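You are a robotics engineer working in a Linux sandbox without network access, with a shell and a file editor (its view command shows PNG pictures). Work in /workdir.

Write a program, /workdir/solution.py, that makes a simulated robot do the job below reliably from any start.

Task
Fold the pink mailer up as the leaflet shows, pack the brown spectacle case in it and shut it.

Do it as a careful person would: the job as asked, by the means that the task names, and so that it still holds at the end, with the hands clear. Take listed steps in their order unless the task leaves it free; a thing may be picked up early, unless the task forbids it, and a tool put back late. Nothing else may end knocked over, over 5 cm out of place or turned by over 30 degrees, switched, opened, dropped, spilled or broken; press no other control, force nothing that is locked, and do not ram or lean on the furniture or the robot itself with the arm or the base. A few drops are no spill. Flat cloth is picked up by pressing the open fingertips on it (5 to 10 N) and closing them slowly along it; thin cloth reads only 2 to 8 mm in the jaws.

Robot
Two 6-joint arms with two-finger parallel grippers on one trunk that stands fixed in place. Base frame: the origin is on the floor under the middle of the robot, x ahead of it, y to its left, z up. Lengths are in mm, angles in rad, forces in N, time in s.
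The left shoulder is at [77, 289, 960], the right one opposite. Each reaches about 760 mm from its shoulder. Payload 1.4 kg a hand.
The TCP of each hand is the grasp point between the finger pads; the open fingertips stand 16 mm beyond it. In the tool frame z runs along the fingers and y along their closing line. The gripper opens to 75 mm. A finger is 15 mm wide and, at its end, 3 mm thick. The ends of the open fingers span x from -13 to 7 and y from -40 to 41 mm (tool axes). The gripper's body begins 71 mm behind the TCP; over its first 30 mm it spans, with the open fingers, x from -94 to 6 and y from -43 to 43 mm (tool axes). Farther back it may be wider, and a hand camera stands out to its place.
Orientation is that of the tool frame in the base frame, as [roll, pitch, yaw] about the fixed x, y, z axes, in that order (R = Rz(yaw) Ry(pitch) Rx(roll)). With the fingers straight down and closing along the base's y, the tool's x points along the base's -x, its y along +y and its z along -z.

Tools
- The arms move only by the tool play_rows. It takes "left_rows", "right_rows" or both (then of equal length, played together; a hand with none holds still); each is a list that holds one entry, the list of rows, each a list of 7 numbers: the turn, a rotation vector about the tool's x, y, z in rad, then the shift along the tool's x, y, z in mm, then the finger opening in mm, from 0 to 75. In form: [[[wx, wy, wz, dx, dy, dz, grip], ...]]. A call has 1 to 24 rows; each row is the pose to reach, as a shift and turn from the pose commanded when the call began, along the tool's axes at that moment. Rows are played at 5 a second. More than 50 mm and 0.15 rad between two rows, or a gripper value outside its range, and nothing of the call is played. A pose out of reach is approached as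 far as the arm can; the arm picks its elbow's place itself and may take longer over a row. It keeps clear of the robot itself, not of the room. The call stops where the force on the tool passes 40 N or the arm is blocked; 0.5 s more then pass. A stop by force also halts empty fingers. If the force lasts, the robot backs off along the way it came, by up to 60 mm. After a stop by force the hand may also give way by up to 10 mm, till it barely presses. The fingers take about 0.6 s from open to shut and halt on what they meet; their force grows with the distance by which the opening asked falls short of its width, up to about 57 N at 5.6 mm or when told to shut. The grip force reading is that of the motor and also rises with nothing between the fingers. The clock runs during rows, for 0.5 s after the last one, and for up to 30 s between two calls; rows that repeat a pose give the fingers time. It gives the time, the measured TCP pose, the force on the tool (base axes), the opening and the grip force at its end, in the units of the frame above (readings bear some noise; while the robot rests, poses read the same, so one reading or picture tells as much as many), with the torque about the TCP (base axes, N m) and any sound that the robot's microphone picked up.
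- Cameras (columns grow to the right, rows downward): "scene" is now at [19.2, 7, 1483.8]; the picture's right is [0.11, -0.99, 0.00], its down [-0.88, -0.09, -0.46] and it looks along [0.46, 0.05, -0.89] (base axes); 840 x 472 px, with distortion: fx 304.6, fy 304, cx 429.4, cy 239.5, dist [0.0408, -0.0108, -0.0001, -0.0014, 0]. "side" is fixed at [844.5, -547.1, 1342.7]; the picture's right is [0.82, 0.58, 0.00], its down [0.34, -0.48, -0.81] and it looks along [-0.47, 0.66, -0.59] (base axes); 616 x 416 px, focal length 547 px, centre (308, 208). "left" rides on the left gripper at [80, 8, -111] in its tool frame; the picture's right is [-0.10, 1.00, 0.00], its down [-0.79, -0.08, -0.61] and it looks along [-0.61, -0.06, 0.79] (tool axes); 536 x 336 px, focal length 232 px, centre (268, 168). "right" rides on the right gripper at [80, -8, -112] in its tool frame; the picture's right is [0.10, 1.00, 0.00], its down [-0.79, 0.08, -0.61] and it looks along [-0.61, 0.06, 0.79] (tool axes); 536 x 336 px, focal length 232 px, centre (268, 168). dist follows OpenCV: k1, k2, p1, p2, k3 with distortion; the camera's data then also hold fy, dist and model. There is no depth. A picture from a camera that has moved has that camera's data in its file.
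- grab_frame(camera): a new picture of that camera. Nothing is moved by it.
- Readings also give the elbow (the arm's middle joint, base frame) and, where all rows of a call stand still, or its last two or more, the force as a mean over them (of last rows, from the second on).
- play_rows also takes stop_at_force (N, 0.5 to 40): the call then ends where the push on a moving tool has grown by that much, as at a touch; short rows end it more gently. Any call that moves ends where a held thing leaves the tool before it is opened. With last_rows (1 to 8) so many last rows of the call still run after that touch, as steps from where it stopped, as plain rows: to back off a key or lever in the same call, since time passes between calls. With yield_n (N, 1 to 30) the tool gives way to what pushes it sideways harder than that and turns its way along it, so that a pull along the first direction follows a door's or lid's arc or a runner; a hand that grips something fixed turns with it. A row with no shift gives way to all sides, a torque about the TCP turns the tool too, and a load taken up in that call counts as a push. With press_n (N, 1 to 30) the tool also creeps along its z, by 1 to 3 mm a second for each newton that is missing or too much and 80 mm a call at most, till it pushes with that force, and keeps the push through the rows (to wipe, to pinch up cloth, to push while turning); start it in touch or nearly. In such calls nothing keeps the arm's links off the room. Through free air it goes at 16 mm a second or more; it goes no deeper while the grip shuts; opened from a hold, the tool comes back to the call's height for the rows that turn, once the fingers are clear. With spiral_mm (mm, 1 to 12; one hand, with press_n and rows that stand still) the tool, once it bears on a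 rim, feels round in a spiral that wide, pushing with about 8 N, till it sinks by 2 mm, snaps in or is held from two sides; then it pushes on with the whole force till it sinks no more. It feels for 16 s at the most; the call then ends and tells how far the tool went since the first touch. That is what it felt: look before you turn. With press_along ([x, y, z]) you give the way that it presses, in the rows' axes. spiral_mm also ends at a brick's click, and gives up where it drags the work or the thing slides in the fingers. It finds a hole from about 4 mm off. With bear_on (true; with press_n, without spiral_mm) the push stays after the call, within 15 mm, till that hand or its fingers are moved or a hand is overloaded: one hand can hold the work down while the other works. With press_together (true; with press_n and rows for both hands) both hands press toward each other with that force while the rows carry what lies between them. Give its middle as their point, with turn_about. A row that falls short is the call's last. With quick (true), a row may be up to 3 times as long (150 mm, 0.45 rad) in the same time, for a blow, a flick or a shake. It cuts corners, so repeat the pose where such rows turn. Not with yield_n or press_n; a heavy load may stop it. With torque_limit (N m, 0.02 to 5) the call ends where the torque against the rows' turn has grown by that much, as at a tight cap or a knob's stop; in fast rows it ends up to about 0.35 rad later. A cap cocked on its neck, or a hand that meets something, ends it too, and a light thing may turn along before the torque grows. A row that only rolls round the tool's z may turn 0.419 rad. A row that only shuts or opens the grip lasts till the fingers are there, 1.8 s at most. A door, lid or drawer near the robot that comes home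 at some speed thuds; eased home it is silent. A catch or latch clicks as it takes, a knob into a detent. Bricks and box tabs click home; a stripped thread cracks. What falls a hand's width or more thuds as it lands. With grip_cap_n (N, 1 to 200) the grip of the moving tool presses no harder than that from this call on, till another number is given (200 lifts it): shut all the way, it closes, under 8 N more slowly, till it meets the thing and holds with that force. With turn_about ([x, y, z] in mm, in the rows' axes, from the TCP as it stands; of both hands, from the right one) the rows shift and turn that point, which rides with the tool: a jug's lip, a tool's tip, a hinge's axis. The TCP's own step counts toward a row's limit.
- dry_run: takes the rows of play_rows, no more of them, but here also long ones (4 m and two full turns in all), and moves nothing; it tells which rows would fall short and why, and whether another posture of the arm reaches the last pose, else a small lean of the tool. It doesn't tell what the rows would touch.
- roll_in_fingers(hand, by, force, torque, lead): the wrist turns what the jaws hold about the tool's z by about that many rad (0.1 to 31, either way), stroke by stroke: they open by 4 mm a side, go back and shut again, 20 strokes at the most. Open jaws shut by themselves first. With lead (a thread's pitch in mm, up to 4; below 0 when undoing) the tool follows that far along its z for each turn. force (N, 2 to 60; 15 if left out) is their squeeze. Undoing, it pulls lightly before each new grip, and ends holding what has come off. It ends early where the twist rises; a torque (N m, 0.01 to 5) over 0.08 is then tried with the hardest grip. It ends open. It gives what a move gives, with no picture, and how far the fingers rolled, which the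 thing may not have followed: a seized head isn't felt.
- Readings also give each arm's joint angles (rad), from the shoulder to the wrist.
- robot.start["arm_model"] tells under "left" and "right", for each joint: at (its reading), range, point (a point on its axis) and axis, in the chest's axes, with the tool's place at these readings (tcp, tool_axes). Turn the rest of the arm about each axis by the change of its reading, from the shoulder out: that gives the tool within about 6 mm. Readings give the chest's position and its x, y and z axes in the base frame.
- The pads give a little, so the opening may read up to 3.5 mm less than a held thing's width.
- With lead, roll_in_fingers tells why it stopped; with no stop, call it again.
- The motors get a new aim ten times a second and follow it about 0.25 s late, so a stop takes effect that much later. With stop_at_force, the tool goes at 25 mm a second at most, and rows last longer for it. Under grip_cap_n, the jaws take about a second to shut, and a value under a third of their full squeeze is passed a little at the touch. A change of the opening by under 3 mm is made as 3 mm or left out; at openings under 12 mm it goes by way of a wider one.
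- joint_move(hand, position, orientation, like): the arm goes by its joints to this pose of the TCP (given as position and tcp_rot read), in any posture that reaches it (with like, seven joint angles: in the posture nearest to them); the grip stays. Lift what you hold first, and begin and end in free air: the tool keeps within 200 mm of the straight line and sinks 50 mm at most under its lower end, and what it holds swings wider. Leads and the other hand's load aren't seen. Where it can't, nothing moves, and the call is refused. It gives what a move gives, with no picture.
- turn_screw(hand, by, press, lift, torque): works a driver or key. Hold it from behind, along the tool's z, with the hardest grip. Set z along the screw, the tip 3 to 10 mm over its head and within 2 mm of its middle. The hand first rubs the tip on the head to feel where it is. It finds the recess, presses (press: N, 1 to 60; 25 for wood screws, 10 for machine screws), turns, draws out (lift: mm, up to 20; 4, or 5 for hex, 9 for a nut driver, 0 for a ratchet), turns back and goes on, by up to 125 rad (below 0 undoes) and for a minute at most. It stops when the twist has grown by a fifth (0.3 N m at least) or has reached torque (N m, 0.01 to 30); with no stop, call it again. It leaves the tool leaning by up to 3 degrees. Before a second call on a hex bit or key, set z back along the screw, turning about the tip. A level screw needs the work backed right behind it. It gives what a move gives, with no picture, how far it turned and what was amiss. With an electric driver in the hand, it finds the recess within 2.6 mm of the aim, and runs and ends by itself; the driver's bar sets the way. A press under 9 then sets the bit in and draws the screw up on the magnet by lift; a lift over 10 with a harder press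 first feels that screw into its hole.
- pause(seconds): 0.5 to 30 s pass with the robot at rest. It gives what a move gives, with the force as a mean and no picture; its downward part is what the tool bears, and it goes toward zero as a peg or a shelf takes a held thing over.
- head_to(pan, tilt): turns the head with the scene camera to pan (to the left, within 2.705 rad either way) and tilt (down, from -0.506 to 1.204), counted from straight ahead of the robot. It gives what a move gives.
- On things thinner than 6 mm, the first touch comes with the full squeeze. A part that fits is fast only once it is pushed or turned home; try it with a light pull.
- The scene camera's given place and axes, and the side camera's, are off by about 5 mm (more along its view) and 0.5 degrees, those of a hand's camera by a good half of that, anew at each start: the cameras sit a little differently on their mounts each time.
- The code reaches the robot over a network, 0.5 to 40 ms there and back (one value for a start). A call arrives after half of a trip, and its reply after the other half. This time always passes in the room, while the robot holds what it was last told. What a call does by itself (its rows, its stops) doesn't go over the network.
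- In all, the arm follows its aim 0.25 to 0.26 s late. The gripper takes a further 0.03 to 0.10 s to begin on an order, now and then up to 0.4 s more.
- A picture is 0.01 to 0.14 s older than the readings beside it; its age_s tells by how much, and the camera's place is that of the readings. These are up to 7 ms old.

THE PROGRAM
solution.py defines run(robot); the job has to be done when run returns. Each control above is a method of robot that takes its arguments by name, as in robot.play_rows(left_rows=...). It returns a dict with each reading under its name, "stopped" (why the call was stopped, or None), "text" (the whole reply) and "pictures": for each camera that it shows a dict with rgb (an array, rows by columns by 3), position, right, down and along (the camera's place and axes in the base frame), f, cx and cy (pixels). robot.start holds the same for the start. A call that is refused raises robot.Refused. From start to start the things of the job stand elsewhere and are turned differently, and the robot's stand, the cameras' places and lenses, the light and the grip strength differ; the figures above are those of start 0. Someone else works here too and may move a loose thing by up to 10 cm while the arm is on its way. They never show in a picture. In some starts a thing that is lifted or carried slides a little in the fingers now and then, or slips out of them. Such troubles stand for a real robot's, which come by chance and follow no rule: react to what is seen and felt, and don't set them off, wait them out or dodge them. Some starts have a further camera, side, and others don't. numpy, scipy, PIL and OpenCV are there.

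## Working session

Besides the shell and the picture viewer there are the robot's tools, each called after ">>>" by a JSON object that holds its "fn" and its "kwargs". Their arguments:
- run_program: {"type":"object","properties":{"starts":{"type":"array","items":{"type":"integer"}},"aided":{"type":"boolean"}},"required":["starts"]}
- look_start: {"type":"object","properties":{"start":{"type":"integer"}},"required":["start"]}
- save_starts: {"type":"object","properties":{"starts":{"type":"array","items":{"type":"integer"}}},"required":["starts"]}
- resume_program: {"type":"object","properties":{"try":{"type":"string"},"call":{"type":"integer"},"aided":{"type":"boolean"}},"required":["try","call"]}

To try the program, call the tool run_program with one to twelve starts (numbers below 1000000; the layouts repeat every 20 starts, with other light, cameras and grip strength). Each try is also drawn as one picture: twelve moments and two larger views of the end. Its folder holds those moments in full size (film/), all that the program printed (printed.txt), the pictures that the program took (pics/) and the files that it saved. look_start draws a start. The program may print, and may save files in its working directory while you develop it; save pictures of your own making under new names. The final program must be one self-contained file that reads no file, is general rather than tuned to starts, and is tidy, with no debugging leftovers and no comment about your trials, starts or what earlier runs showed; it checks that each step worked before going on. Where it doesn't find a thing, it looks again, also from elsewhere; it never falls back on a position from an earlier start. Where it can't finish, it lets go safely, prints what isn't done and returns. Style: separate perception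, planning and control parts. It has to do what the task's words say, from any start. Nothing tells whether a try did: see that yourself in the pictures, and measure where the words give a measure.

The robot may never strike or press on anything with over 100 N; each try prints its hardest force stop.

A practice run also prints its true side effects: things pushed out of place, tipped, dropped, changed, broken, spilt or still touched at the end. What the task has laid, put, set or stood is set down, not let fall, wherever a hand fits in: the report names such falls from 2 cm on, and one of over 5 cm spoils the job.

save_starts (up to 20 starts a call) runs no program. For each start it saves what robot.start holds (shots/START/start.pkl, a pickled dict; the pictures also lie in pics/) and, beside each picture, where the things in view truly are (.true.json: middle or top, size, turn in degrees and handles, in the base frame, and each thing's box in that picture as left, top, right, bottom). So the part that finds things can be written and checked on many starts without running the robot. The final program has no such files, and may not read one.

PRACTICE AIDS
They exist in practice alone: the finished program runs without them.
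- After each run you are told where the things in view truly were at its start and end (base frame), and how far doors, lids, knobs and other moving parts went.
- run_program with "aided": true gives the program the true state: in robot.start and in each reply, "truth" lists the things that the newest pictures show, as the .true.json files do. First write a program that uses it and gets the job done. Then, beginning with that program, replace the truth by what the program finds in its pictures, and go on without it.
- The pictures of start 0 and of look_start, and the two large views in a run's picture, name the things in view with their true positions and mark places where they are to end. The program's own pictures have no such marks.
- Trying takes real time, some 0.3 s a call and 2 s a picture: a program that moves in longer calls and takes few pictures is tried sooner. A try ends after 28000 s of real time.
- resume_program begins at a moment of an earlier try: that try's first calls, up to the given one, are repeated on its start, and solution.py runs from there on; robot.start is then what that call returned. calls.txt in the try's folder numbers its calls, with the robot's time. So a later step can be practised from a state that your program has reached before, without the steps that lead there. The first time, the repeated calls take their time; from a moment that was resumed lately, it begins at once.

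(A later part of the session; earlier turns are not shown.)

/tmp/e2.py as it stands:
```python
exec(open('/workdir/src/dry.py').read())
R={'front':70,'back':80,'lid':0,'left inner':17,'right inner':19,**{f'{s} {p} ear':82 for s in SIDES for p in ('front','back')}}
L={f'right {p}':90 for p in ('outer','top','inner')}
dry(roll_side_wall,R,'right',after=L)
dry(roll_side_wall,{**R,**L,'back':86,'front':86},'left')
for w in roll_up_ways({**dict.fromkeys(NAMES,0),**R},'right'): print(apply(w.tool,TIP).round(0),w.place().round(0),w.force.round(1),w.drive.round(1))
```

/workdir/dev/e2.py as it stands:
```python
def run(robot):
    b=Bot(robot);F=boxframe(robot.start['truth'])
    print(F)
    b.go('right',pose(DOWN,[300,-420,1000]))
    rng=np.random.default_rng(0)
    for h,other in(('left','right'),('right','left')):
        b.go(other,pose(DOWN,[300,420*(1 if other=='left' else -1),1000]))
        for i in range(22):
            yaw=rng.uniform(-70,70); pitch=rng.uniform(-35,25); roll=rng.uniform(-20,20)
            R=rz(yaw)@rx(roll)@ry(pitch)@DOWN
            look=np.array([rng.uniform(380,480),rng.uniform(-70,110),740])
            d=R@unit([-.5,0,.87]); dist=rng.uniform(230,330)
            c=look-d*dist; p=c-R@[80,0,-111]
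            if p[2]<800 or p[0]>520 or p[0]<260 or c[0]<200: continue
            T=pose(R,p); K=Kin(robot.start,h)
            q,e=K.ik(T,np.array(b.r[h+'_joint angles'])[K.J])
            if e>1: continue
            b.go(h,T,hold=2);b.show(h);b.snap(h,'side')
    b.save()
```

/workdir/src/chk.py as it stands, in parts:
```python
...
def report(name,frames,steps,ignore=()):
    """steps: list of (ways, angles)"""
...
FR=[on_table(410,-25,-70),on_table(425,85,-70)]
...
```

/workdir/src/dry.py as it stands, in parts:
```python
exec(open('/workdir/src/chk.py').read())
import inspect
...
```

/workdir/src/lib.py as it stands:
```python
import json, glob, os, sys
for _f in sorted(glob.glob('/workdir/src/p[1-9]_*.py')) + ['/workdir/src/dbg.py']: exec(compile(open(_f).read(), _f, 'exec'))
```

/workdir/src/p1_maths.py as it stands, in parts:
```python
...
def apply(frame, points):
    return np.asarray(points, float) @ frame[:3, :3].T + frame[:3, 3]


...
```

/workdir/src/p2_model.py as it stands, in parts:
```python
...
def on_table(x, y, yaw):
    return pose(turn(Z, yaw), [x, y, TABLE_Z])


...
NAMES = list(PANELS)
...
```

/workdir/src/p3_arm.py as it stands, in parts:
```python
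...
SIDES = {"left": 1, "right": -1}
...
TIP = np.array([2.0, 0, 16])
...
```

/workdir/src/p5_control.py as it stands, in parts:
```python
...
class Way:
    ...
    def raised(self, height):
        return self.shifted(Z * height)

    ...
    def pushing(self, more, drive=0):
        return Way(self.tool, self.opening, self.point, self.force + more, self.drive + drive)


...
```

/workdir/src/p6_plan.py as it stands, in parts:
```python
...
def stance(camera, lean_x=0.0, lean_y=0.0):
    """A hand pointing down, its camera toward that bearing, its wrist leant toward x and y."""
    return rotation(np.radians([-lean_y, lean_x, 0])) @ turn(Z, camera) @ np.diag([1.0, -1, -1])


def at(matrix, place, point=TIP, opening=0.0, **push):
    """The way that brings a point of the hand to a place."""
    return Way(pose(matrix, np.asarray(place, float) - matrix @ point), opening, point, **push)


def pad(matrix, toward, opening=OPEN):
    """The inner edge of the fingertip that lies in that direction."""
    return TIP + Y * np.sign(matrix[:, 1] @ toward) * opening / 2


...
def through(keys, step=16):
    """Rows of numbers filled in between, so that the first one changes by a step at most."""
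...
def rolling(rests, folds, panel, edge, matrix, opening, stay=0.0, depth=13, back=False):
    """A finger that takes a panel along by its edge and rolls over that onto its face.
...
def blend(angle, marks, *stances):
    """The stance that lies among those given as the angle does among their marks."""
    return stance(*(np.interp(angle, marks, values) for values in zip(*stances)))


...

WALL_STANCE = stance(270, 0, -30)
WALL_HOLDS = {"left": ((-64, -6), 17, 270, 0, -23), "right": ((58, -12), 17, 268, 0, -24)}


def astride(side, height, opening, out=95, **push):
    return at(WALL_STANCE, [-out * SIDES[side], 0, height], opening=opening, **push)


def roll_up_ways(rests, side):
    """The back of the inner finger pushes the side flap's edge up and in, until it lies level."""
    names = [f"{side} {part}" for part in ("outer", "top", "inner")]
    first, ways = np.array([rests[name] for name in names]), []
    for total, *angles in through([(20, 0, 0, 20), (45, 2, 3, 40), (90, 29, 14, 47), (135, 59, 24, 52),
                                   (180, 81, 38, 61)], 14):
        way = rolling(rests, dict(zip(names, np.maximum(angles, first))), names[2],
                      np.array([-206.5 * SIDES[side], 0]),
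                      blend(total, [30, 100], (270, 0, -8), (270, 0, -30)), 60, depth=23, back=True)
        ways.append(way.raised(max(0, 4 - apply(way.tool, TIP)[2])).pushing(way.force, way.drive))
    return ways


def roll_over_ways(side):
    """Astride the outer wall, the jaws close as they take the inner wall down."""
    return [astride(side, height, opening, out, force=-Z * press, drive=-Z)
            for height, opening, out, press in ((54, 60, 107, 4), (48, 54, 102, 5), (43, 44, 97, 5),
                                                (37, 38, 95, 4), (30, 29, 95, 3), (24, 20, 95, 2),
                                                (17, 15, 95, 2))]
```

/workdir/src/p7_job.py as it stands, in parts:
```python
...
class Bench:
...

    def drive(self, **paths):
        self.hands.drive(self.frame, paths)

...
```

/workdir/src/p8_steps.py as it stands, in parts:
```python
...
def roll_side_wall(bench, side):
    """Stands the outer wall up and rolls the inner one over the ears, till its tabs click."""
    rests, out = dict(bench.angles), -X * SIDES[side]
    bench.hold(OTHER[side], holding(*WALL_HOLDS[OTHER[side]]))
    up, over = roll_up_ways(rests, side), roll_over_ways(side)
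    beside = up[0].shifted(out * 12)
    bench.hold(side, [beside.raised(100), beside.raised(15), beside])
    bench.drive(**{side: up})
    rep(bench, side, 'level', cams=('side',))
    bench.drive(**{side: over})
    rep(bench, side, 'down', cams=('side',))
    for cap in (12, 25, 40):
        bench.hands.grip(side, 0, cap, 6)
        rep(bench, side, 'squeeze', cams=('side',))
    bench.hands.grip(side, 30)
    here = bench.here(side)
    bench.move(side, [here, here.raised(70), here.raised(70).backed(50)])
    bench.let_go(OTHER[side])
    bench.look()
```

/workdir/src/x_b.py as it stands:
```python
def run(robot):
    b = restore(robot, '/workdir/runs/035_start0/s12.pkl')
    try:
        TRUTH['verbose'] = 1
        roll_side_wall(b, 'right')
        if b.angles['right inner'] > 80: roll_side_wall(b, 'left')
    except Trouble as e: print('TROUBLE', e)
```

>>> {"fn": "resume_program", "kwargs": {"try": "035_start0", "call": 374, "aided": true}}

```text
start 0: the program ran to its end; ended at 660 s after 43 calls; force stops 0; side effects: none; picture: runs/037_start0/film.png
truly, at the start (base frame, mm): pink mailer middle [401.0, 27.0, 741.0], turned -80.0 degrees; brown spectacle case middle [606.0, -123.0, 756.0], turned -175.0 degrees; pink mailer inside top [405.0, 28.0, 743.0], turned -80.0 degrees; pink mailer left front ear middle [301.0, 131.0, 741.0], turned to -0.0 degrees (shut 90.0, open 0.0); pink mailer left outer wall middle [380.0, 149.0, 741.0], turned to -0.0 degrees (shut 90.0, open 0.0); pink mailer front wall middle [321.0, 13.0, 741.0], turned to 0.0 degrees (shut 90.0, open 0.0); pink mailer left wall top middle [375.0, 178.0, 741.0], turned to 0.0 degrees (shut 90.0, open 0.0); pink mailer left inner wall middle [370.0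, 206.0, 741.0], turned to 0.0 degrees (shut 90.0, open 0.0); pink mailer right front ear middle [342.0, -105.0, 741.0], turned to -0.0 degrees (shut 90.0, open 0.0); pink mailer left back ear middle [460.0, 159.0, 741.0], turned to 0.0 degrees (shut 90.0, open 0.0); pink mailer right wall top middle [428.0, -123.0, 741.0], turned to 0.0 degrees (shut 90.0, open 0.0); pink mailer right outer wall middle [423.0, -95.0, 741.0], turned to -0.0 degrees (shut 90.0, open 0.0); pink mailer back wall middle [482.0, 41.0, 741.0], turned to -0.0 degrees (shut 90.0, open 0.0); pink mailer right inner wall middle [433.0, -151.0, 741.0], turned to 0.0 degrees (shut 90.0, open 0.0); pink mailer left lid wing middle [544.0, 159.0, 741.0], turned to 0.0 degrees (shut 90.0, open 0.0); pink mailer right back ear middle [501.0, -77.0, 741.0], turned to 0.0 degrees (shut 90.0, open 0.0)
truly, at the end (base frame, mm): pink mailer middle [402.0, -27.0, 741.0], turned -77.0 degrees; brown spectacle case middle [620.0, -301.0, 756.0], turned 173.0 degrees; pink mailer inside top [406.0, -26.0, 743.0], turned -77.0 degrees; pink mailer right inner wall middle [428.0, -141.0, 812.0], turned to 59.5 degrees (shut 90.0, open 0.0); pink mailer left lid wing middle [468.0, 96.0, 843.0], turned to -0.4 degrees (shut 90.0, open 0.0); pink mailer right wall top middle [431.0, -151.0, 788.0], turned to 1.3 degrees (shut 90.0, open 0.0); pink mailer right front ear middle [382.0, -132.0, 773.0], turned to 82.8 degrees (shut 90.0, open 0.0); pink mailer right lid wing middle [515.0, -109.0, 843.0], turned to 0.0 degrees (shut 90.0, open 0.0); pink mailer tuck flap middle [515.0, -2.0, 915.0], turned to -0.0 degrees (shut 90.0, open 0.0); pink mailer right outer wall middle [427.0, -136.0, 763.0], turned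 to 57.7 degrees (shut 90.0, open 0.0); pink mailer right back ear middle [465.0, -114.0, 772.0], turned to 80.5 degrees (shut 90.0, open 0.0); pink mailer left back ear middle [420.0, 78.0, 772.0], turned to 81.7 degrees (shut 90.0, open 0.0); pink mailer lid middle [491.0, -7.0, 842.0], turned to 0.1 degrees (shut 90.0, open 0.0); pink mailer left front ear middle [338.0, 60.0, 773.0], turned to 80.3 degrees (shut 90.0, open 0.0); pink mailer left inner wall middle [362.0, 149.0, 749.0], turned to 16.9 degrees (shut 90.0, open 0.0); pink mailer left wall top middle [368.0, 122.0, 742.0], turned to -0.5 degrees (shut 90.0, open 0.0)
truly, parts that move: pink mailer left front ear turns from 90 (shut) to 0 (open) degrees: -0 at the start, -0 to 80.3 on the way, 80.3 at the end; pink mailer left outer wall turns from 90 (shut) to 0 (open) degrees: -0 at the start, -0 to 0.1 on the way, 0.1 at the end; pink mailer front wall turns from 90 (shut) to 0 (open) degrees: 0 at the start, 0 to 68.2 on the way, 67.3 at the end; pink mailer left wall top turns from 90 (shut) to 0 (open) degrees: 0 at the start, -0.5 to 0 on the way, -0.5 at the end; pink mailer left inner wall turns from 90 (shut) to 0 (open) degrees: 0 at the start, 0 to 16.9 on the way, 16.9 at the end; pink mailer right front ear turns from 90 (shut) to 0 (open) degrees: -0 at the start, -0 to 121.1 on the way, 82.8 at the end; pink mailer left back ear turns from 90 (shut) to 0 (open) degrees: 0 at the start, 0 to 81.7 on the way, 81.7 at the end; pink mailer right wall top turns from 90 (shut) to 0 (open) degrees: 0 at the start, -8.1 to 13.3 on the way, 1.3 at the end
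```

```bash
cd /workdir/runs; cat $(ls -d * | tail -1)/out.txt | cut -c1-200
```

```text
  r [199.  -2.  24.] err [-4. -2. -3.] F2+0 box [ 0. -0.  1.] front=68
  r [199.  -2.  25.] err [-1. -2. -4.] F3+1 box [ 0. -0.  1.] 
  r [193.  -3.  36.] err [ 0. -3. -2.] F3+1 box [ 0. -0.  1.] RI=32 RT=4
  r [183.  -3.  49.] err [-2. -3. -2.] F3+1 box [ 0. -0.  1.] RI=44 RT=9 RO=1
  r [173.  -4.  60.] err [-2. -4. -3.] F2+1 box [ 0. -0.  1.] RI=49 RT=11 RO=6
  r [162.  -4.  70.] err [-1. -4. -4.] F2+1 box [ 0. -0.  1.] RI=54 RT=13 RO=12
  r [149.  -5.  77.] err [-1. -5. -5.] F1+1 box [ 0. -0.  1.] RI=61 RO=18
  r [137.  -5.  81.] err [ 2. -5. -6.] F1+1 box [ 0. -0.  1.] RI=66 RO=24
  r [126.   5.  70.] err [-3.  5.  1.] F2+1 box [ 0. -0.  1.] RI=67 RO=38
  r [118.   5.  73.] err [-1.  5.  2.] F2+1 box [ 0. -0.  1.] RT=12 RO=46
  r [105.   5.  74.] err [-2.  5.  1.] F2+0 box [ 0. -0.  1.] RI=70 RO=54
  r [98.  4. 71.] err [-1.  4.  0.] F2+0 box [ 0. -0.  1.] RI=76 RO=58
  r [88.  4. 67.] err [-2.  4. -1.] F2+0 box [ 0. -0.  1.] RI=81 RO=64
  r [81.  4. 65.] err [-1.  4.  0.] F2+0 box [ 0. -0.  1.] RI=84 RO=69
  r [74.  4. 60.] err [-2.  4.  0.] F2+0 box [ 0. -0.  1.] RI=88 RO=75 RBE=82
level   r t632 tip [106.   4.  60.] err [-2.  4.  0.] rot 1 f [ 1. -1.  2.] w60/0N box [ 0. -0.  1.] LI=17 LFE=80 RI=88 RFE=83 LBE=82 RT=12 RO=75 front=68 RBE=82 back=64
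  r [106.   4.  55.] err [-1.  4.  1.] F4+0 box [ 0. -0.  1.] RI=95 RT=11 RBE=84
  r [96.  4. 52.] err [-6.  4.  4.] F5+1 box [ 0. -0.  1.] RFE=87 RT=9 RO=84 RBE=99
  r [85.  5. 47.] err [-12.   5.   4.] F5+2 box [ 0. -0.  1.] RI=93 RFE=96 RO=93 RBE=117 back=68
  r [80.  5. 46.] err [-15.   5.   9.] F4+4 box [ 0. -0.  1.] RI=94 RFE=103 RT=7 RO=95 RBE=122 back=69
  r [79.  5. 45.] err [-16.   5.  15.] F3+7 box [ 0. -0.  1.] RI=104 RFE=117 RT=-4 RO=99 front=68 RBE=128 back=71
  r [80.  5. 45.] err [-15.   5.  21.] F2+12 box [ 0. -0.  1.] RI=108 RT=-8 RO=100
  r [80.  3. 41.] err [-15.   3.  24.] F2+14 box [ 0. -0.  1.] 
down    r t638 tip [80.  3. 41.] err [-15.   3.  24.] rot 4 f [  3. -10.  32.] w30/56N box [ 0. -0.  1.] LI=17 LFE=80 RI=108 RFE=118 LBE=82 RT=-8 RO=100 front=67 RBE=129 back=71
squeeze r t645 tip [80.  3. 41.] err [-15.   3.  24.] rot 4 f [  2. -10.  31.] w31/14N box [ 0. -0.  1.] LI=17 LFE=80 RI=98 RFE=120 LBE=82 RT=2 RO=100 front=68 RBE=131 back=72
squeeze r t647 tip [80.  3. 41.] err [-15.   3.  24.] rot 4 f [  2. -10.  31.] w31/22N box [ 0. -0.  1.] LI=17 LFE=80 RI=99 RFE=120 LBE=82 RT=2 RO=100 front=68 RBE=131 back=72
squeeze r t648 tip [80.  3. 41.] err [-15.   3.  24.] rot 4 f [ 2. -9. 31.] w30/32N box [ 0. -0.  1.] LI=17 LFE=80 RI=101 RFE=120 LBE=82 RO=100 front=68 RBE=130 back=72
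LOOK13 call 417 t660 at 414,-16,-76 moved [0. 1. 0.] vs [-0.  1. -0.] 0.83 LI=17 LFE=80 RI=60 RFE=83 LBE=82 RO=58 front=67 RBE=80 back=71
```

```bash
cd /workdir/src; python3 - <<'E'
s=open('p6_plan.py').read()
a=s.index('WALL_STANCE =')
s=s[:a]+'''WALL_HOLDS = {"left": ((-64, -6), 17, 270, 0, -23), "right": ((58, -12), 17, 268, 0, -24)}


def roll_up_ways(rests, side):
    """The back of the inner finger pushes the side flap's edge up and in, until it's nearly level."""
    names, s = [f"{side} {part}" for part in ("outer", "top", "inner")], -SIDES[side]
    first, ways = np.array([rests[name] for name in names]), []
    for total, *angles in through([(20, 0, 0, 20), (48, 1, 6, 41), (90, 24, 13, 53), (135, 60, 13, 62),
                                   (160, 80, 13, 67)], 14):
        matrix = blend(total, [30, 90, 135], (270, 0, -8), (270, 8 * s, -28), (270, 25 * s, -30))
        way = rolling(rests, dict(zip(names, np.maximum(angles, first))), names[2],
                      np.array([206.5 * s, 0]), matrix, 60, depth=21, back=True)
        ways.append(way.raised(max(0, 4 - apply(way.tool, TIP)[2])).pushing(way.force, way.drive))
    return ways


def astride(side, out, height, opening, lean, press=0):
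    """Jaws astride a side wall, placed by the tip of the outer finger."""
    s = -SIDES[side]
    matrix = stance(270, lean * s, -30)
    return at(matrix, [out * s, 0, height], pad(matrix, X * s, opening), opening, force=-Z * press, drive=-Z)


def roll_over_ways(side):
    """The outer finger backs the outer wall while the inner one takes the inner wall down."""
    return [astride(side, *row) for row in (
        (120, 44, 52, 26, 1), (109, 45, 44, 26, 1), (100.5, 46, 38, 26, 1), (100.5, 42, 37, 17, 3),
        (100.5, 36, 33, 10, 4), (100.5, 29, 27, 4, 4), (100.5, 22, 20, 0, 3), (100.5, 17, 15, 0, 3))]
'''
open('p6_plan.py','w').write(s)
s=open('p7_job.py').read()
s=s.replace('''    def drive(self, **paths):
        self.hands.drive(self.frame, paths)''','''    def drive(self, most=14, **paths):
        self.hands.drive(self.frame, paths, most=most)''')
open('p7_job.py','w').write(s)
s=open('p8_steps.py').read()
s=s.replace("bench.drive(**{side: over})","bench.drive(5, **{side: over})")
open('p8_steps.py','w').write(s)
E
python3 /tmp/e2.py | grep -v 'FE=.*BE=.*@[0-9]*$' | grep -v ':1[46][349]'; ./mk x_b.py
```

```text
== roll_side_wall ('right',) (410,-20,-74)
  roll_side_wall:152 n23 rlim=11@1
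  roll_side_wall:153 n33 r:RI=-4@4
== roll_side_wall ('right',) (428,90,-68)
  roll_side_wall:152 n30 rlim=10@1
  roll_side_wall:153 n33 r:RI=-4@4
== roll_side_wall ('left',) (410,-20,-74)
  roll_side_wall:153 n34 l:LI=-4@5
== roll_side_wall ('left',) (428,90,-68)
  roll_side_wall:153 n34 l:LI=-4@5
[242.   3.   4.] [204.   0.  25.] [-2.4  0.  -0.8] [-0.3  0.   0.9]
[237.   3.   8.] [199.   0.  29.] [-3.   0.  -1.5] [-0.6  0.   0.8]
[228.   5.  17.] [191.   0.  39.] [-2.8  0.  -1.9] [-0.7  0.   0.7]
[217.   7.  32.] [180.   0.  55.] [-1.9  0.  -1.6] [-0.9  0.   0.5]
[203.   9.  44.] [167.   0.  67.] [-1.3  0.  -1.1] [-1.   0.   0.2]
[187.  11.  53.] [152.   0.  77.] [-1.   0.  -1.1] [-1.  0.  0.]
[174.   2.  57.] [142.   0.  63.] [-1.6  0.  -1.2] [-1.   0.  -0.2]
[162.   2.  60.] [130.   0.  69.] [-1.4  0.  -1.2] [-0.9  0.  -0.4]
[149.   3.  62.] [119.   0.  73.] [-1.3  0.  -1.3] [-0.8  0.  -0.6]
[136.   4.  61.] [106.   0.  74.] [-1.2  0.  -1.4] [-0.7  0.  -0.7]
[122.   4.  60.] [93.  0. 74.] [-1.1  0.  -1.5] [-0.5  0.  -0.8]
[109.   4.  57.] [80.  0. 70.] [-1.   0.  -1.6] [-0.3  0.  -0.9]
```

>>> {"fn": "resume_program", "kwargs": {"try": "035_start0", "call": 374, "aided": true}}

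```text
start 0: the program ran to its end; ended at 652 s after 35 calls; force stops 0; side effects: sale mailer right inner is still touched; picture: runs/038_start0/film.png
truly, at the start (base frame, mm): pink mailer middle [401.0, 27.0, 741.0], turned -80.0 degrees; brown spectacle case middle [606.0, -123.0, 756.0], turned -175.0 degrees; pink mailer inside top [405.0, 28.0, 743.0], turned -80.0 degrees; pink mailer left front ear middle [301.0, 131.0, 741.0], turned to -0.0 degrees (shut 90.0, open 0.0); pink mailer left outer wall middle [380.0, 149.0, 741.0], turned to -0.0 degrees (shut 90.0, open 0.0); pink mailer front wall middle [321.0, 13.0, 741.0], turned to 0.0 degrees (shut 90.0, open 0.0); pink mailer left wall top middle [375.0, 178.0, 741.0], turned to 0.0 degrees (shut 90.0, open 0.0); pink mailer left inner wall middle [370.0, 206.0, 741.0], turned to 0.0 degrees (shut 90.0, open 0.0); pink mailer right front ear middle [342.0, -105.0, 741.0], turned to -0.0 degrees (shut 90.0, open 0.0); pink mailer left back ear middle [460.0, 159.0, 741.0], turned to 0.0 degrees (shut 90.0, open 0.0); pink mailer right wall top middle [428.0, -123.0, 741.0], turned to 0.0 degrees (shut 90.0, open 0.0); pink mailer right outer wall middle [423.0, -95.0, 741.0], turned to -0.0 degrees (shut 90.0, open 0.0); pink mailer back wall middle [482.0, 41.0, 741.0], turned to -0.0 degrees (shut 90.0, open 0.0); pink mailer right inner wall middle [433.0, -151.0, 741.0], turned to 0.0 degrees (shut 90.0, open 0.0); pink mailer left lid wing middle [544.0, 159.0, 741.0], turned to 0.0 degrees (shut 90.0, open 0.0); pink mailer right back ear middle [501.0, -77.0, 741.0], turned to 0.0 degrees (shut 90.0, open 0.0)
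truly, at the end (base frame, mm): pink mailer middle [402.0, -27.0, 741.0], turned -77.0 degrees; brown spectacle case middle [620.0, -301.0, 756.0], turned 173.0 degrees; pink mailer inside top [406.0, -26.0, 743.0], turned -77.0 degrees; pink mailer right inner wall middle [427.0, -134.0, 810.0], turned to 70.3 degrees (shut 90.0, open 0.0); pink mailer left front ear middle [339.0, 60.0, 773.0], turned to 80.2 degrees (shut 90.0, open 0.0); pink mailer left outer wall middle [375.0, 94.0, 742.0], turned to 0.9 degrees (shut 90.0, open 0.0); pink mailer left back ear middle [423.0, 79.0, 773.0], turned to 81.6 degrees (shut 90.0, open 0.0); pink mailer right wall top middle [430.0, -149.0, 789.0], turned to 1.6 degrees (shut 90.0, open 0.0); pink mailer right back ear middle [467.0, -114.0, 773.0], turned to 80.5 degrees (shut 90.0, open 0.0); pink mailer front wall middle [339.0, -42.0, 765.0], turned to 69.0 degrees (shut 90.0, open 0.0); pink mailer right outer wall middle [427.0, -135.0, 764.0], turned to 60.5 degrees (shut 90.0, open 0.0); pink mailer right front ear middle [383.0, -132.0, 773.0], turned to 82.8 degrees (shut 90.0, open 0.0); pink mailer left wall top middle [368.0, 122.0, 742.0], turned to -0.5 degrees (shut 90.0, open 0.0); pink mailer right lid wing middle [522.0, -108.0, 840.0], turned to 0.0 degrees (shut 90.0, open 0.0); pink mailer back wall middle [467.0, -12.0, 765.0], turned to 66.9 degrees (shut 90.0, open 0.0); pink mailer left inner wall middle [362.0, 149.0, 750.0], turned to 16.9 degrees (shut 90.0, open 0.0)
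truly, parts that move: pink mailer left front ear turns from 90 (shut) to 0 (open) degrees: -0 at the start, -0 to 80.3 on the way, 80.2 at the end; pink mailer left outer wall turns from 90 (shut) to 0 (open) degrees: -0 at the start, -0 to 0.9 on the way, 0.9 at the end; pink mailer front wall turns from 90 (shut) to 0 (open) degrees: 0 at the start, 0 to 69 on the way, 69 at the end; pink mailer left wall top turns from 90 (shut) to 0 (open) degrees: 0 at the start, -0.5 to 0 on the way, -0.5 at the end; pink mailer left inner wall turns from 90 (shut) to 0 (open) degrees: 0 at the start, 0 to 16.9 on the way, 16.9 at the end; pink mailer right front ear turns from 90 (shut) to 0 (open) degrees: -0 at the start, -0 to 95 on the way, 82.8 at the end; pink mailer left back ear turns from 90 (shut) to 0 (open) degrees: 0 at the start, 0 to 81.7 on the way, 81.6 at the end; pink mailer right wall top turns from 90 (shut) to 0 (open) degrees: 0 at the start, -0.3 to 13.3 on the way, 1.6 at the end
```

```bash
cd /workdir/runs; cat $(ls -d * | tail -1)/out.txt | cut -c1-200
```

```text
  r [200.  -2.  21.] err [-4. -2. -4.] F2+0 box [ 0. -0.  1.] front=68
  r [198.  -2.  26.] err [-1. -2. -3.] F3+1 box [ 0. -0.  1.] RI=26 RT=1
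  r [191.  -3.  37.] err [ 0. -3. -3.] F3+1 box [ 0. -0.  1.] RI=36 RT=5
  r [178.  -4.  53.] err [-3. -4. -2.] F2+1 box [ 0. -0.  1.] RI=49 RT=11 RO=3
  r [166.  -4.  64.] err [-1. -4. -3.] F2+1 box [ 0. -0.  1.] RI=54 RT=13 RO=10
  r [152.  -5.  72.] err [-0. -5. -5.] F2+1 box [ 0. -0.  1.] RI=63 RT=13 RO=16
  r [141.   4.  63.] err [-1.  4. -1.] F2+1 box [ 0. -0.  1.] RI=64 RO=28
  r [131.   4.  68.] err [ 1.  4. -1.] F2+1 box [ 0. -0.  1.] RT=12 RO=35
  r [119.   4.  72.] err [ 1.  4. -0.] F2+1 box [ 0. -0.  1.] RI=65 RO=44
  r [109.   4.  72.] err [ 3.  4. -2.] F2+1 box [ 0. -0.  1.] RI=71 RO=50
  r [93.  4. 72.] err [ 0.  4. -2.] F2+1 box [ 0. -0.  1.] RI=73 RO=62
  r [80.  4. 70.] err [-0.  4. -1.] F2+1 box [ 0. -0.  1.] RO=73
level   r t629 tip [109.   7.  57.] err [-0.  4. -1.] rot 0 f [ 1. -0.  3.] w60/0N box [ 0. -0.  1.] LI=17 LFE=80 RI=74 RFE=83 LBE=82 RT=11 RO=73 front=68 RBE=81 back=64
  r [124.   9.  47.] err [4. 9. 3.] F1+1 box [ 0. -0.  1.] RFE=84 RT=10 RO=78 RBE=83
  r [112.   8.  47.] err [3. 8. 2.] F1+1 box [ 0. -0.  1.] RI=76 RFE=85 RO=80 RBE=85
  r [104.   7.  47.] err [3. 7. 1.] F1+1 box [ 0. -0.  1.] RFE=88 RT=9 RO=86 RBE=87
  r [102.   5.  42.] err [1. 5. 0.] F3+1 box [ 0. -0.  1.] RI=88 RFE=89 RT=11 RO=89 RBE=89
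  r [100.   3.  37.] err [-1.  3.  1.] F4+2 box [ 0. -0.  1.] RI=105 RFE=92 RO=91 RBE=92
  r [97.  2. 38.] err [-4.  2.  9.] F4+4 box [ 0. -0.  1.] RI=107 RFE=95 RO=92 RBE=94
  r [94.  2. 39.] err [-6.  2. 17.] F3+5 box [ 0. -0.  1.] RI=109 RFE=94 RBE=93
  r [90.  1. 39.] err [-10.   1.  22.] F3+5 box [ 0. -0.  1.] 
down    r t638 tip [83.  1. 39.] err [-10.   1.  22.] rot 4 f [  4. -10.  30.] w29/49N box [ 0. -0.  1.] LI=17 LFE=80 RI=109 RFE=93 LBE=82 RT=10 RO=92 front=68 RBE=93 back=64
squeeze r t644 tip [82.  2. 39.] err [-11.   2.  22.] rot 4 f [  3. -10.  26.] w30/12N box [ 0. -0.  1.] LI=17 LFE=80 RI=106 RFE=95 LBE=82 RT=13 RO=92 front=69 RBE=94 back=66
squeeze r t646 tip [83.  1. 38.] err [-10.   1.  21.] rot 4 f [  3. -10.  28.] w30/22N box [ 0. -0.  1.] LI=17 LFE=80 RI=108 RFE=94 LBE=82 RT=11 RO=92 front=69 RBE=93 back=66
squeeze r t648 tip [84.  2. 39.] err [-9.  2. 22.] rot 4 f [  3. -10.  26.] w29/30N box [ 0. -0.  1.] LI=17 LFE=80 RI=110 RFE=92 LBE=82 RT=10 RO=91 front=69 RBE=92 back=66
  !! t652 ['stopped in row 7 (right hand): the held thing left the tool; the commanded pose is now the measured one']
TROUBLE stopped in row 7 (right hand): the held thing left the tool; the commanded pose is now the measured one
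```

```bash
cd /workdir/src; cat > /tmp/e6.py <<'E'
exec(open('/workdir/src/chk.py').read())
FR[:]=[on_table(412,-20,-74),on_table(428,90,-68)]
R={**dict.fromkeys(NAMES[1:],0),'front':90,'back':90,'lid':0,'left inner':17,'right inner':19,**{f'{s} {p} ear':82 for s in SIDES for p in ('front','back')}}
for side in SIDES:
  s=-SIDES[side]
  for lean in (40,48,55,60):
    M=stance(90-90*s,s*lean,0)
    report(f'{side} {lean}',FR,[({side:at(M,[103*s,0,z],np.array([8,0,2.]),w)},{**R,'front':a,'back':a}) for z,w,a in ((110,52,67),(55,52,67),(37,16,90))],(side+' front ear',side+' back ear'))
E
python3 /tmp/e6.py
```

```text
== left 40
  (412,-20,-74) 
  (428,90,-68) 
== left 48
  (412,-20,-74) 
  (428,90,-68) 
== left 55
  (412,-20,-74) ltab=11@2
  (428,90,-68) ltab=11@2
== left 60
  (412,-20,-74) ltab=0@2 l:left inner=7@2
  (428,90,-68) ltab=0@2 l:left inner=7@2
== right 40
  (412,-20,-74) 
  (428,90,-68) rlim=21@0
== right 48
  (412,-20,-74) rlim=21@2
  (428,90,-68) rlim=22@0
== right 55
  (412,-20,-74) rlim=16@2 rtab=11@2
  (428,90,-68) rlim=22@0 rtab=11@2
== right 60
  (412,-20,-74) rlim=11@0 rtab=0@2 r:right inner=7@2
  (428,90,-68) rlim=21@0 rtab=0@2 r:right inner=7@2
```

```bash
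cd /workdir/src; wc -l *.py; cat p1_maths.py p2_model.py
```

```text
   78 chk.py
   97 dbg.py
    4 dbg_run.py
   53 dry.py
    2 lib.py
   85 p1_maths.py
  126 p2_model.py
   91 p3_arm.py
  305 p4_vision.py
  170 p5_control.py
  308 p6_plan.py
  118 p7_job.py
  164 p8_steps.py
   14 x_a.py
    7 x_b.py
   24 x_cal.py
 1646 total
"""Fold a roll-end mailer, pack a spectacle case in it and shut it, with two arms.

Lengths are in mm, forces in N; angles are in degrees, but for the joints (rad).
The mailer's frame has its origin on the table under the middle of the base,
x toward the mailer's right, y toward its lid and z up.
"""
from itertools import product

import cv2
import numpy as np
from scipy.ndimage import binary_fill_holes, distance_transform_edt, map_coordinates
from scipy.optimize import least_squares
from scipy.spatial.transform import Rotation

# ------------------------------------------------------------------ maths

X, Y, Z = np.eye(3)


def unit(v):
    v = np.asarray(v, float)
    return v / np.linalg.norm(v)


def cos(degrees):
    return np.cos(np.radians(degrees))


def sin(degrees):
    return np.sin(np.radians(degrees))


def rotation(vector):
    """The matrix of a rotation vector in rad."""
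    return cv2.Rodrigues(np.asarray(vector, float))[0]


def turn(axis, degrees):
    return rotation(np.asarray(axis) * np.radians(degrees))


def rotation_vector(matrix):
    return Rotation.from_matrix(matrix).as_rotvec()


def pose(matrix, position):
    result = np.eye(4)
    result[:3, :3], result[:3, 3] = matrix, position
    return result


def inverse(frame):
    return pose(frame[:3, :3].T, -frame[:3, :3].T @ frame[:3, 3])


def apply(frame, points):
    return np.asarray(points, float) @ frame[:3, :3].T + frame[:3, 3]


def nudge(change):
    """The pose for a turn (three values in degrees) and a shift (three values)."""
    return pose(rotation(np.radians(change[:3])), change[3:6])


def difference(a, b):
    """The nudge that leads from pose a to pose b."""
    step = inverse(a) @ b
    return np.r_[np.degrees(rotation_vector(step[:3, :3])), step[:3, 3]]


def between(a, b, share):
    return a @ nudge(difference(a, b) * share)


def bearing(vector):
    return np.degrees(np.arctan2(vector[1], vector[0]))


def heading(frame):
    return bearing(frame[:3, 0])


def wrap(degrees):
    return (degrees + 180) % 360 - 180


# ------------------------------------------------------------------ the mailer

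TABLE_Z = 740.0
BOARD = 2.8


def on_table(x, y, yaw):
    return pose(turn(Z, yaw), [x, y, TABLE_Z])


def blank_panels():
    """name: (parent, a point on the crease, way out from the crease, outline), all flat."""
    def mirrored(half):
        return half + [(-x, y) for x, y in half[::-1]]

    notch = [(10 * sin(a), -108 + 10 * cos(a)) for a in (15, 40, 65, 90)]
    tuck = [(84, 217.5), (84, 242), (82, 251), (77, 257.5), (70, 261.5), (62, 262.5)]
    ear = [(95, 58.5), (146, 59), (149, 62), (149, 90), (137, 98), (124, 104), (95, 106.5)]
    wing = [(87.5, 110.5), (100, 115), (111, 124), (124, 142), (130.5, 159), (130.5, 196),
            (87.5, 211)]
    panels = {
        "base": (None, 0 * X, 0 * X, mirrored([(98, -56.5), (98, 56.5)])),
        "front": ("base", -56.5 * Y, -Y, mirrored(notch + [(95, -108), (95, -56.5)])),
        "back": ("base", 56.5 * Y, Y, mirrored([(95, 56.5), (95, 107.5)])),
        "lid": ("back", 107.5 * Y, Y, mirrored([(87.5, 107.5), (87.5, 217.5)])),
        "tuck": ("lid", 217.5 * Y, Y, mirrored(tuck)),
    }
    for side, s in (("left", -1), ("right", 1)):
        def add(name, parent, x, outline, t=1):
            outline = [(s * a, t * b) for a, b in outline][::s * t]
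            panels[f"{side} {name}"] = (parent, s * x * X, s * X, outline)

        add("outer", "base", 98, [(98, -56.5), (149.5, -56.5), (149.5, 56.5), (98, 56.5)])
        add("top", f"{side} outer", 149.5, [(149.5, -55), (156.5, -54), (156.5, 54), (149.5, 55)])
        add("inner", f"{side} top", 156.5,
            [(156.5, -54), (206.5, -51.5), (206.5, 51.5), (156.5, 54)])
        add("front ear", "front", 95, ear, -1)
        add("back ear", "back", 95, ear)
        add("wing", "lid", 87.5, wing)
    return panels


PANELS = blank_panels()
NAMES = list(PANELS)
CASE = np.array([150, 52, 32.0])
BLANK_REACH = 280


def panel_poses(angles):
    """Takes each panel's flat coordinates (z from mid-board) into the mailer's frame."""
    poses = {"base": pose(np.eye(3), Z * BOARD / 2)}
    for name, (parent, crease, out, _) in PANELS.items():
        if parent:
            fold = turn((out[1], -out[0], 0), angles.get(name, 0))
            poses[name] = poses[parent] @ pose(fold, crease - fold @ crease)
    return np.array(list(poses.values()))


def crease_lines(poses):
    """A point on each panel's crease and the axis that it folds about, in the poses' frame."""
    points = np.array([apply(p, panel[1]) for p, panel in zip(poses, PANELS.values())])
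    axes = np.array([p[:3, :3] @ np.cross(panel[2], Z) for p, panel in zip(poses, PANELS.values())])
    return points, axes


def carries(name, other):
    """Whether folding the first panel moves the other one."""
    return other is not None and (other == name or carries(name, PANELS[other][0]))


CARRIES = np.array([[carries(name, other) for other in NAMES] for name in NAMES])


def crease_moment(name, angle, rest):
    """About what it takes (N mm) to hold a crease at an angle; it keeps a set past 9 degrees."""
    stiffness = 1.2 if "ear" in name else 2.5 if " " in name else 5.5
    return stiffness * (angle - max(rest, 0.545 * (angle - 9)))


def blank_map():
    """The flat blank at 2 px a mm, each panel drawn with its index, -1 around it."""
    labels = np.full((4 * BLANK_REACH,) * 2, -1, np.int32)
    for index, panel in enumerate(PANELS.values()):
        corners = np.round((np.array(panel[3]) + BLANK_REACH) * 2).astype(np.int32)
        cv2.fillPoly(labels, [corners], index)
    return labels


def blank_edges():
    """Points along every panel's outline: panel index, place and outward normal."""
    indices, points, normals = [], [], []
    for index, panel in enumerate(PANELS.values()):
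        corners = np.c_[panel[3], np.zeros(len(panel[3]))]
        for a, b in zip(corners, np.roll(corners, -1, 0)):
            count = max(1, int(np.linalg.norm(b - a) / 4))
            for share in (np.arange(count) + 0.5) / count:
                indices.append(index)
                points.append(a + (b - a) * share)
                normals.append(unit(np.cross(b - a, Z)))
    return np.array(indices), np.array(points), np.array(normals)


BLANK_MAP = blank_map()
EDGE_PANEL, EDGE_POINT, EDGE_NORMAL = blank_edges()


def panel_at(points):
    """The panel index at flat coordinates, -1 off the blank."""
    cells = np.clip(np.round((points[..., :2] + BLANK_REACH) * 2), 0, len(BLANK_MAP) - 1)
    cells = cells.astype(int)
    return BLANK_MAP[cells[..., 1], cells[..., 0]]


def first_hit(poses, eye, points):
    """For sight lines from the eye through the points: the first panel met, or -1."""
    nearest, hit = np.full(len(points), np.inf), np.full(len(points), -1)
    for index, frame in enumerate(poses):
        local = inverse(frame)
        start = apply(local, eye)
        way = apply(local, points) - start
        depth = (np.sign(start[2]) * BOARD / 2 - start[2]) / np.where(way[:, 2] == 0, 1e-9, way[:, 2])
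        met = (depth > 0) & (depth < nearest) & (panel_at(start + way * depth[:, None]) == index)
        nearest[met], hit[met] = depth[met], index
    return hit
```

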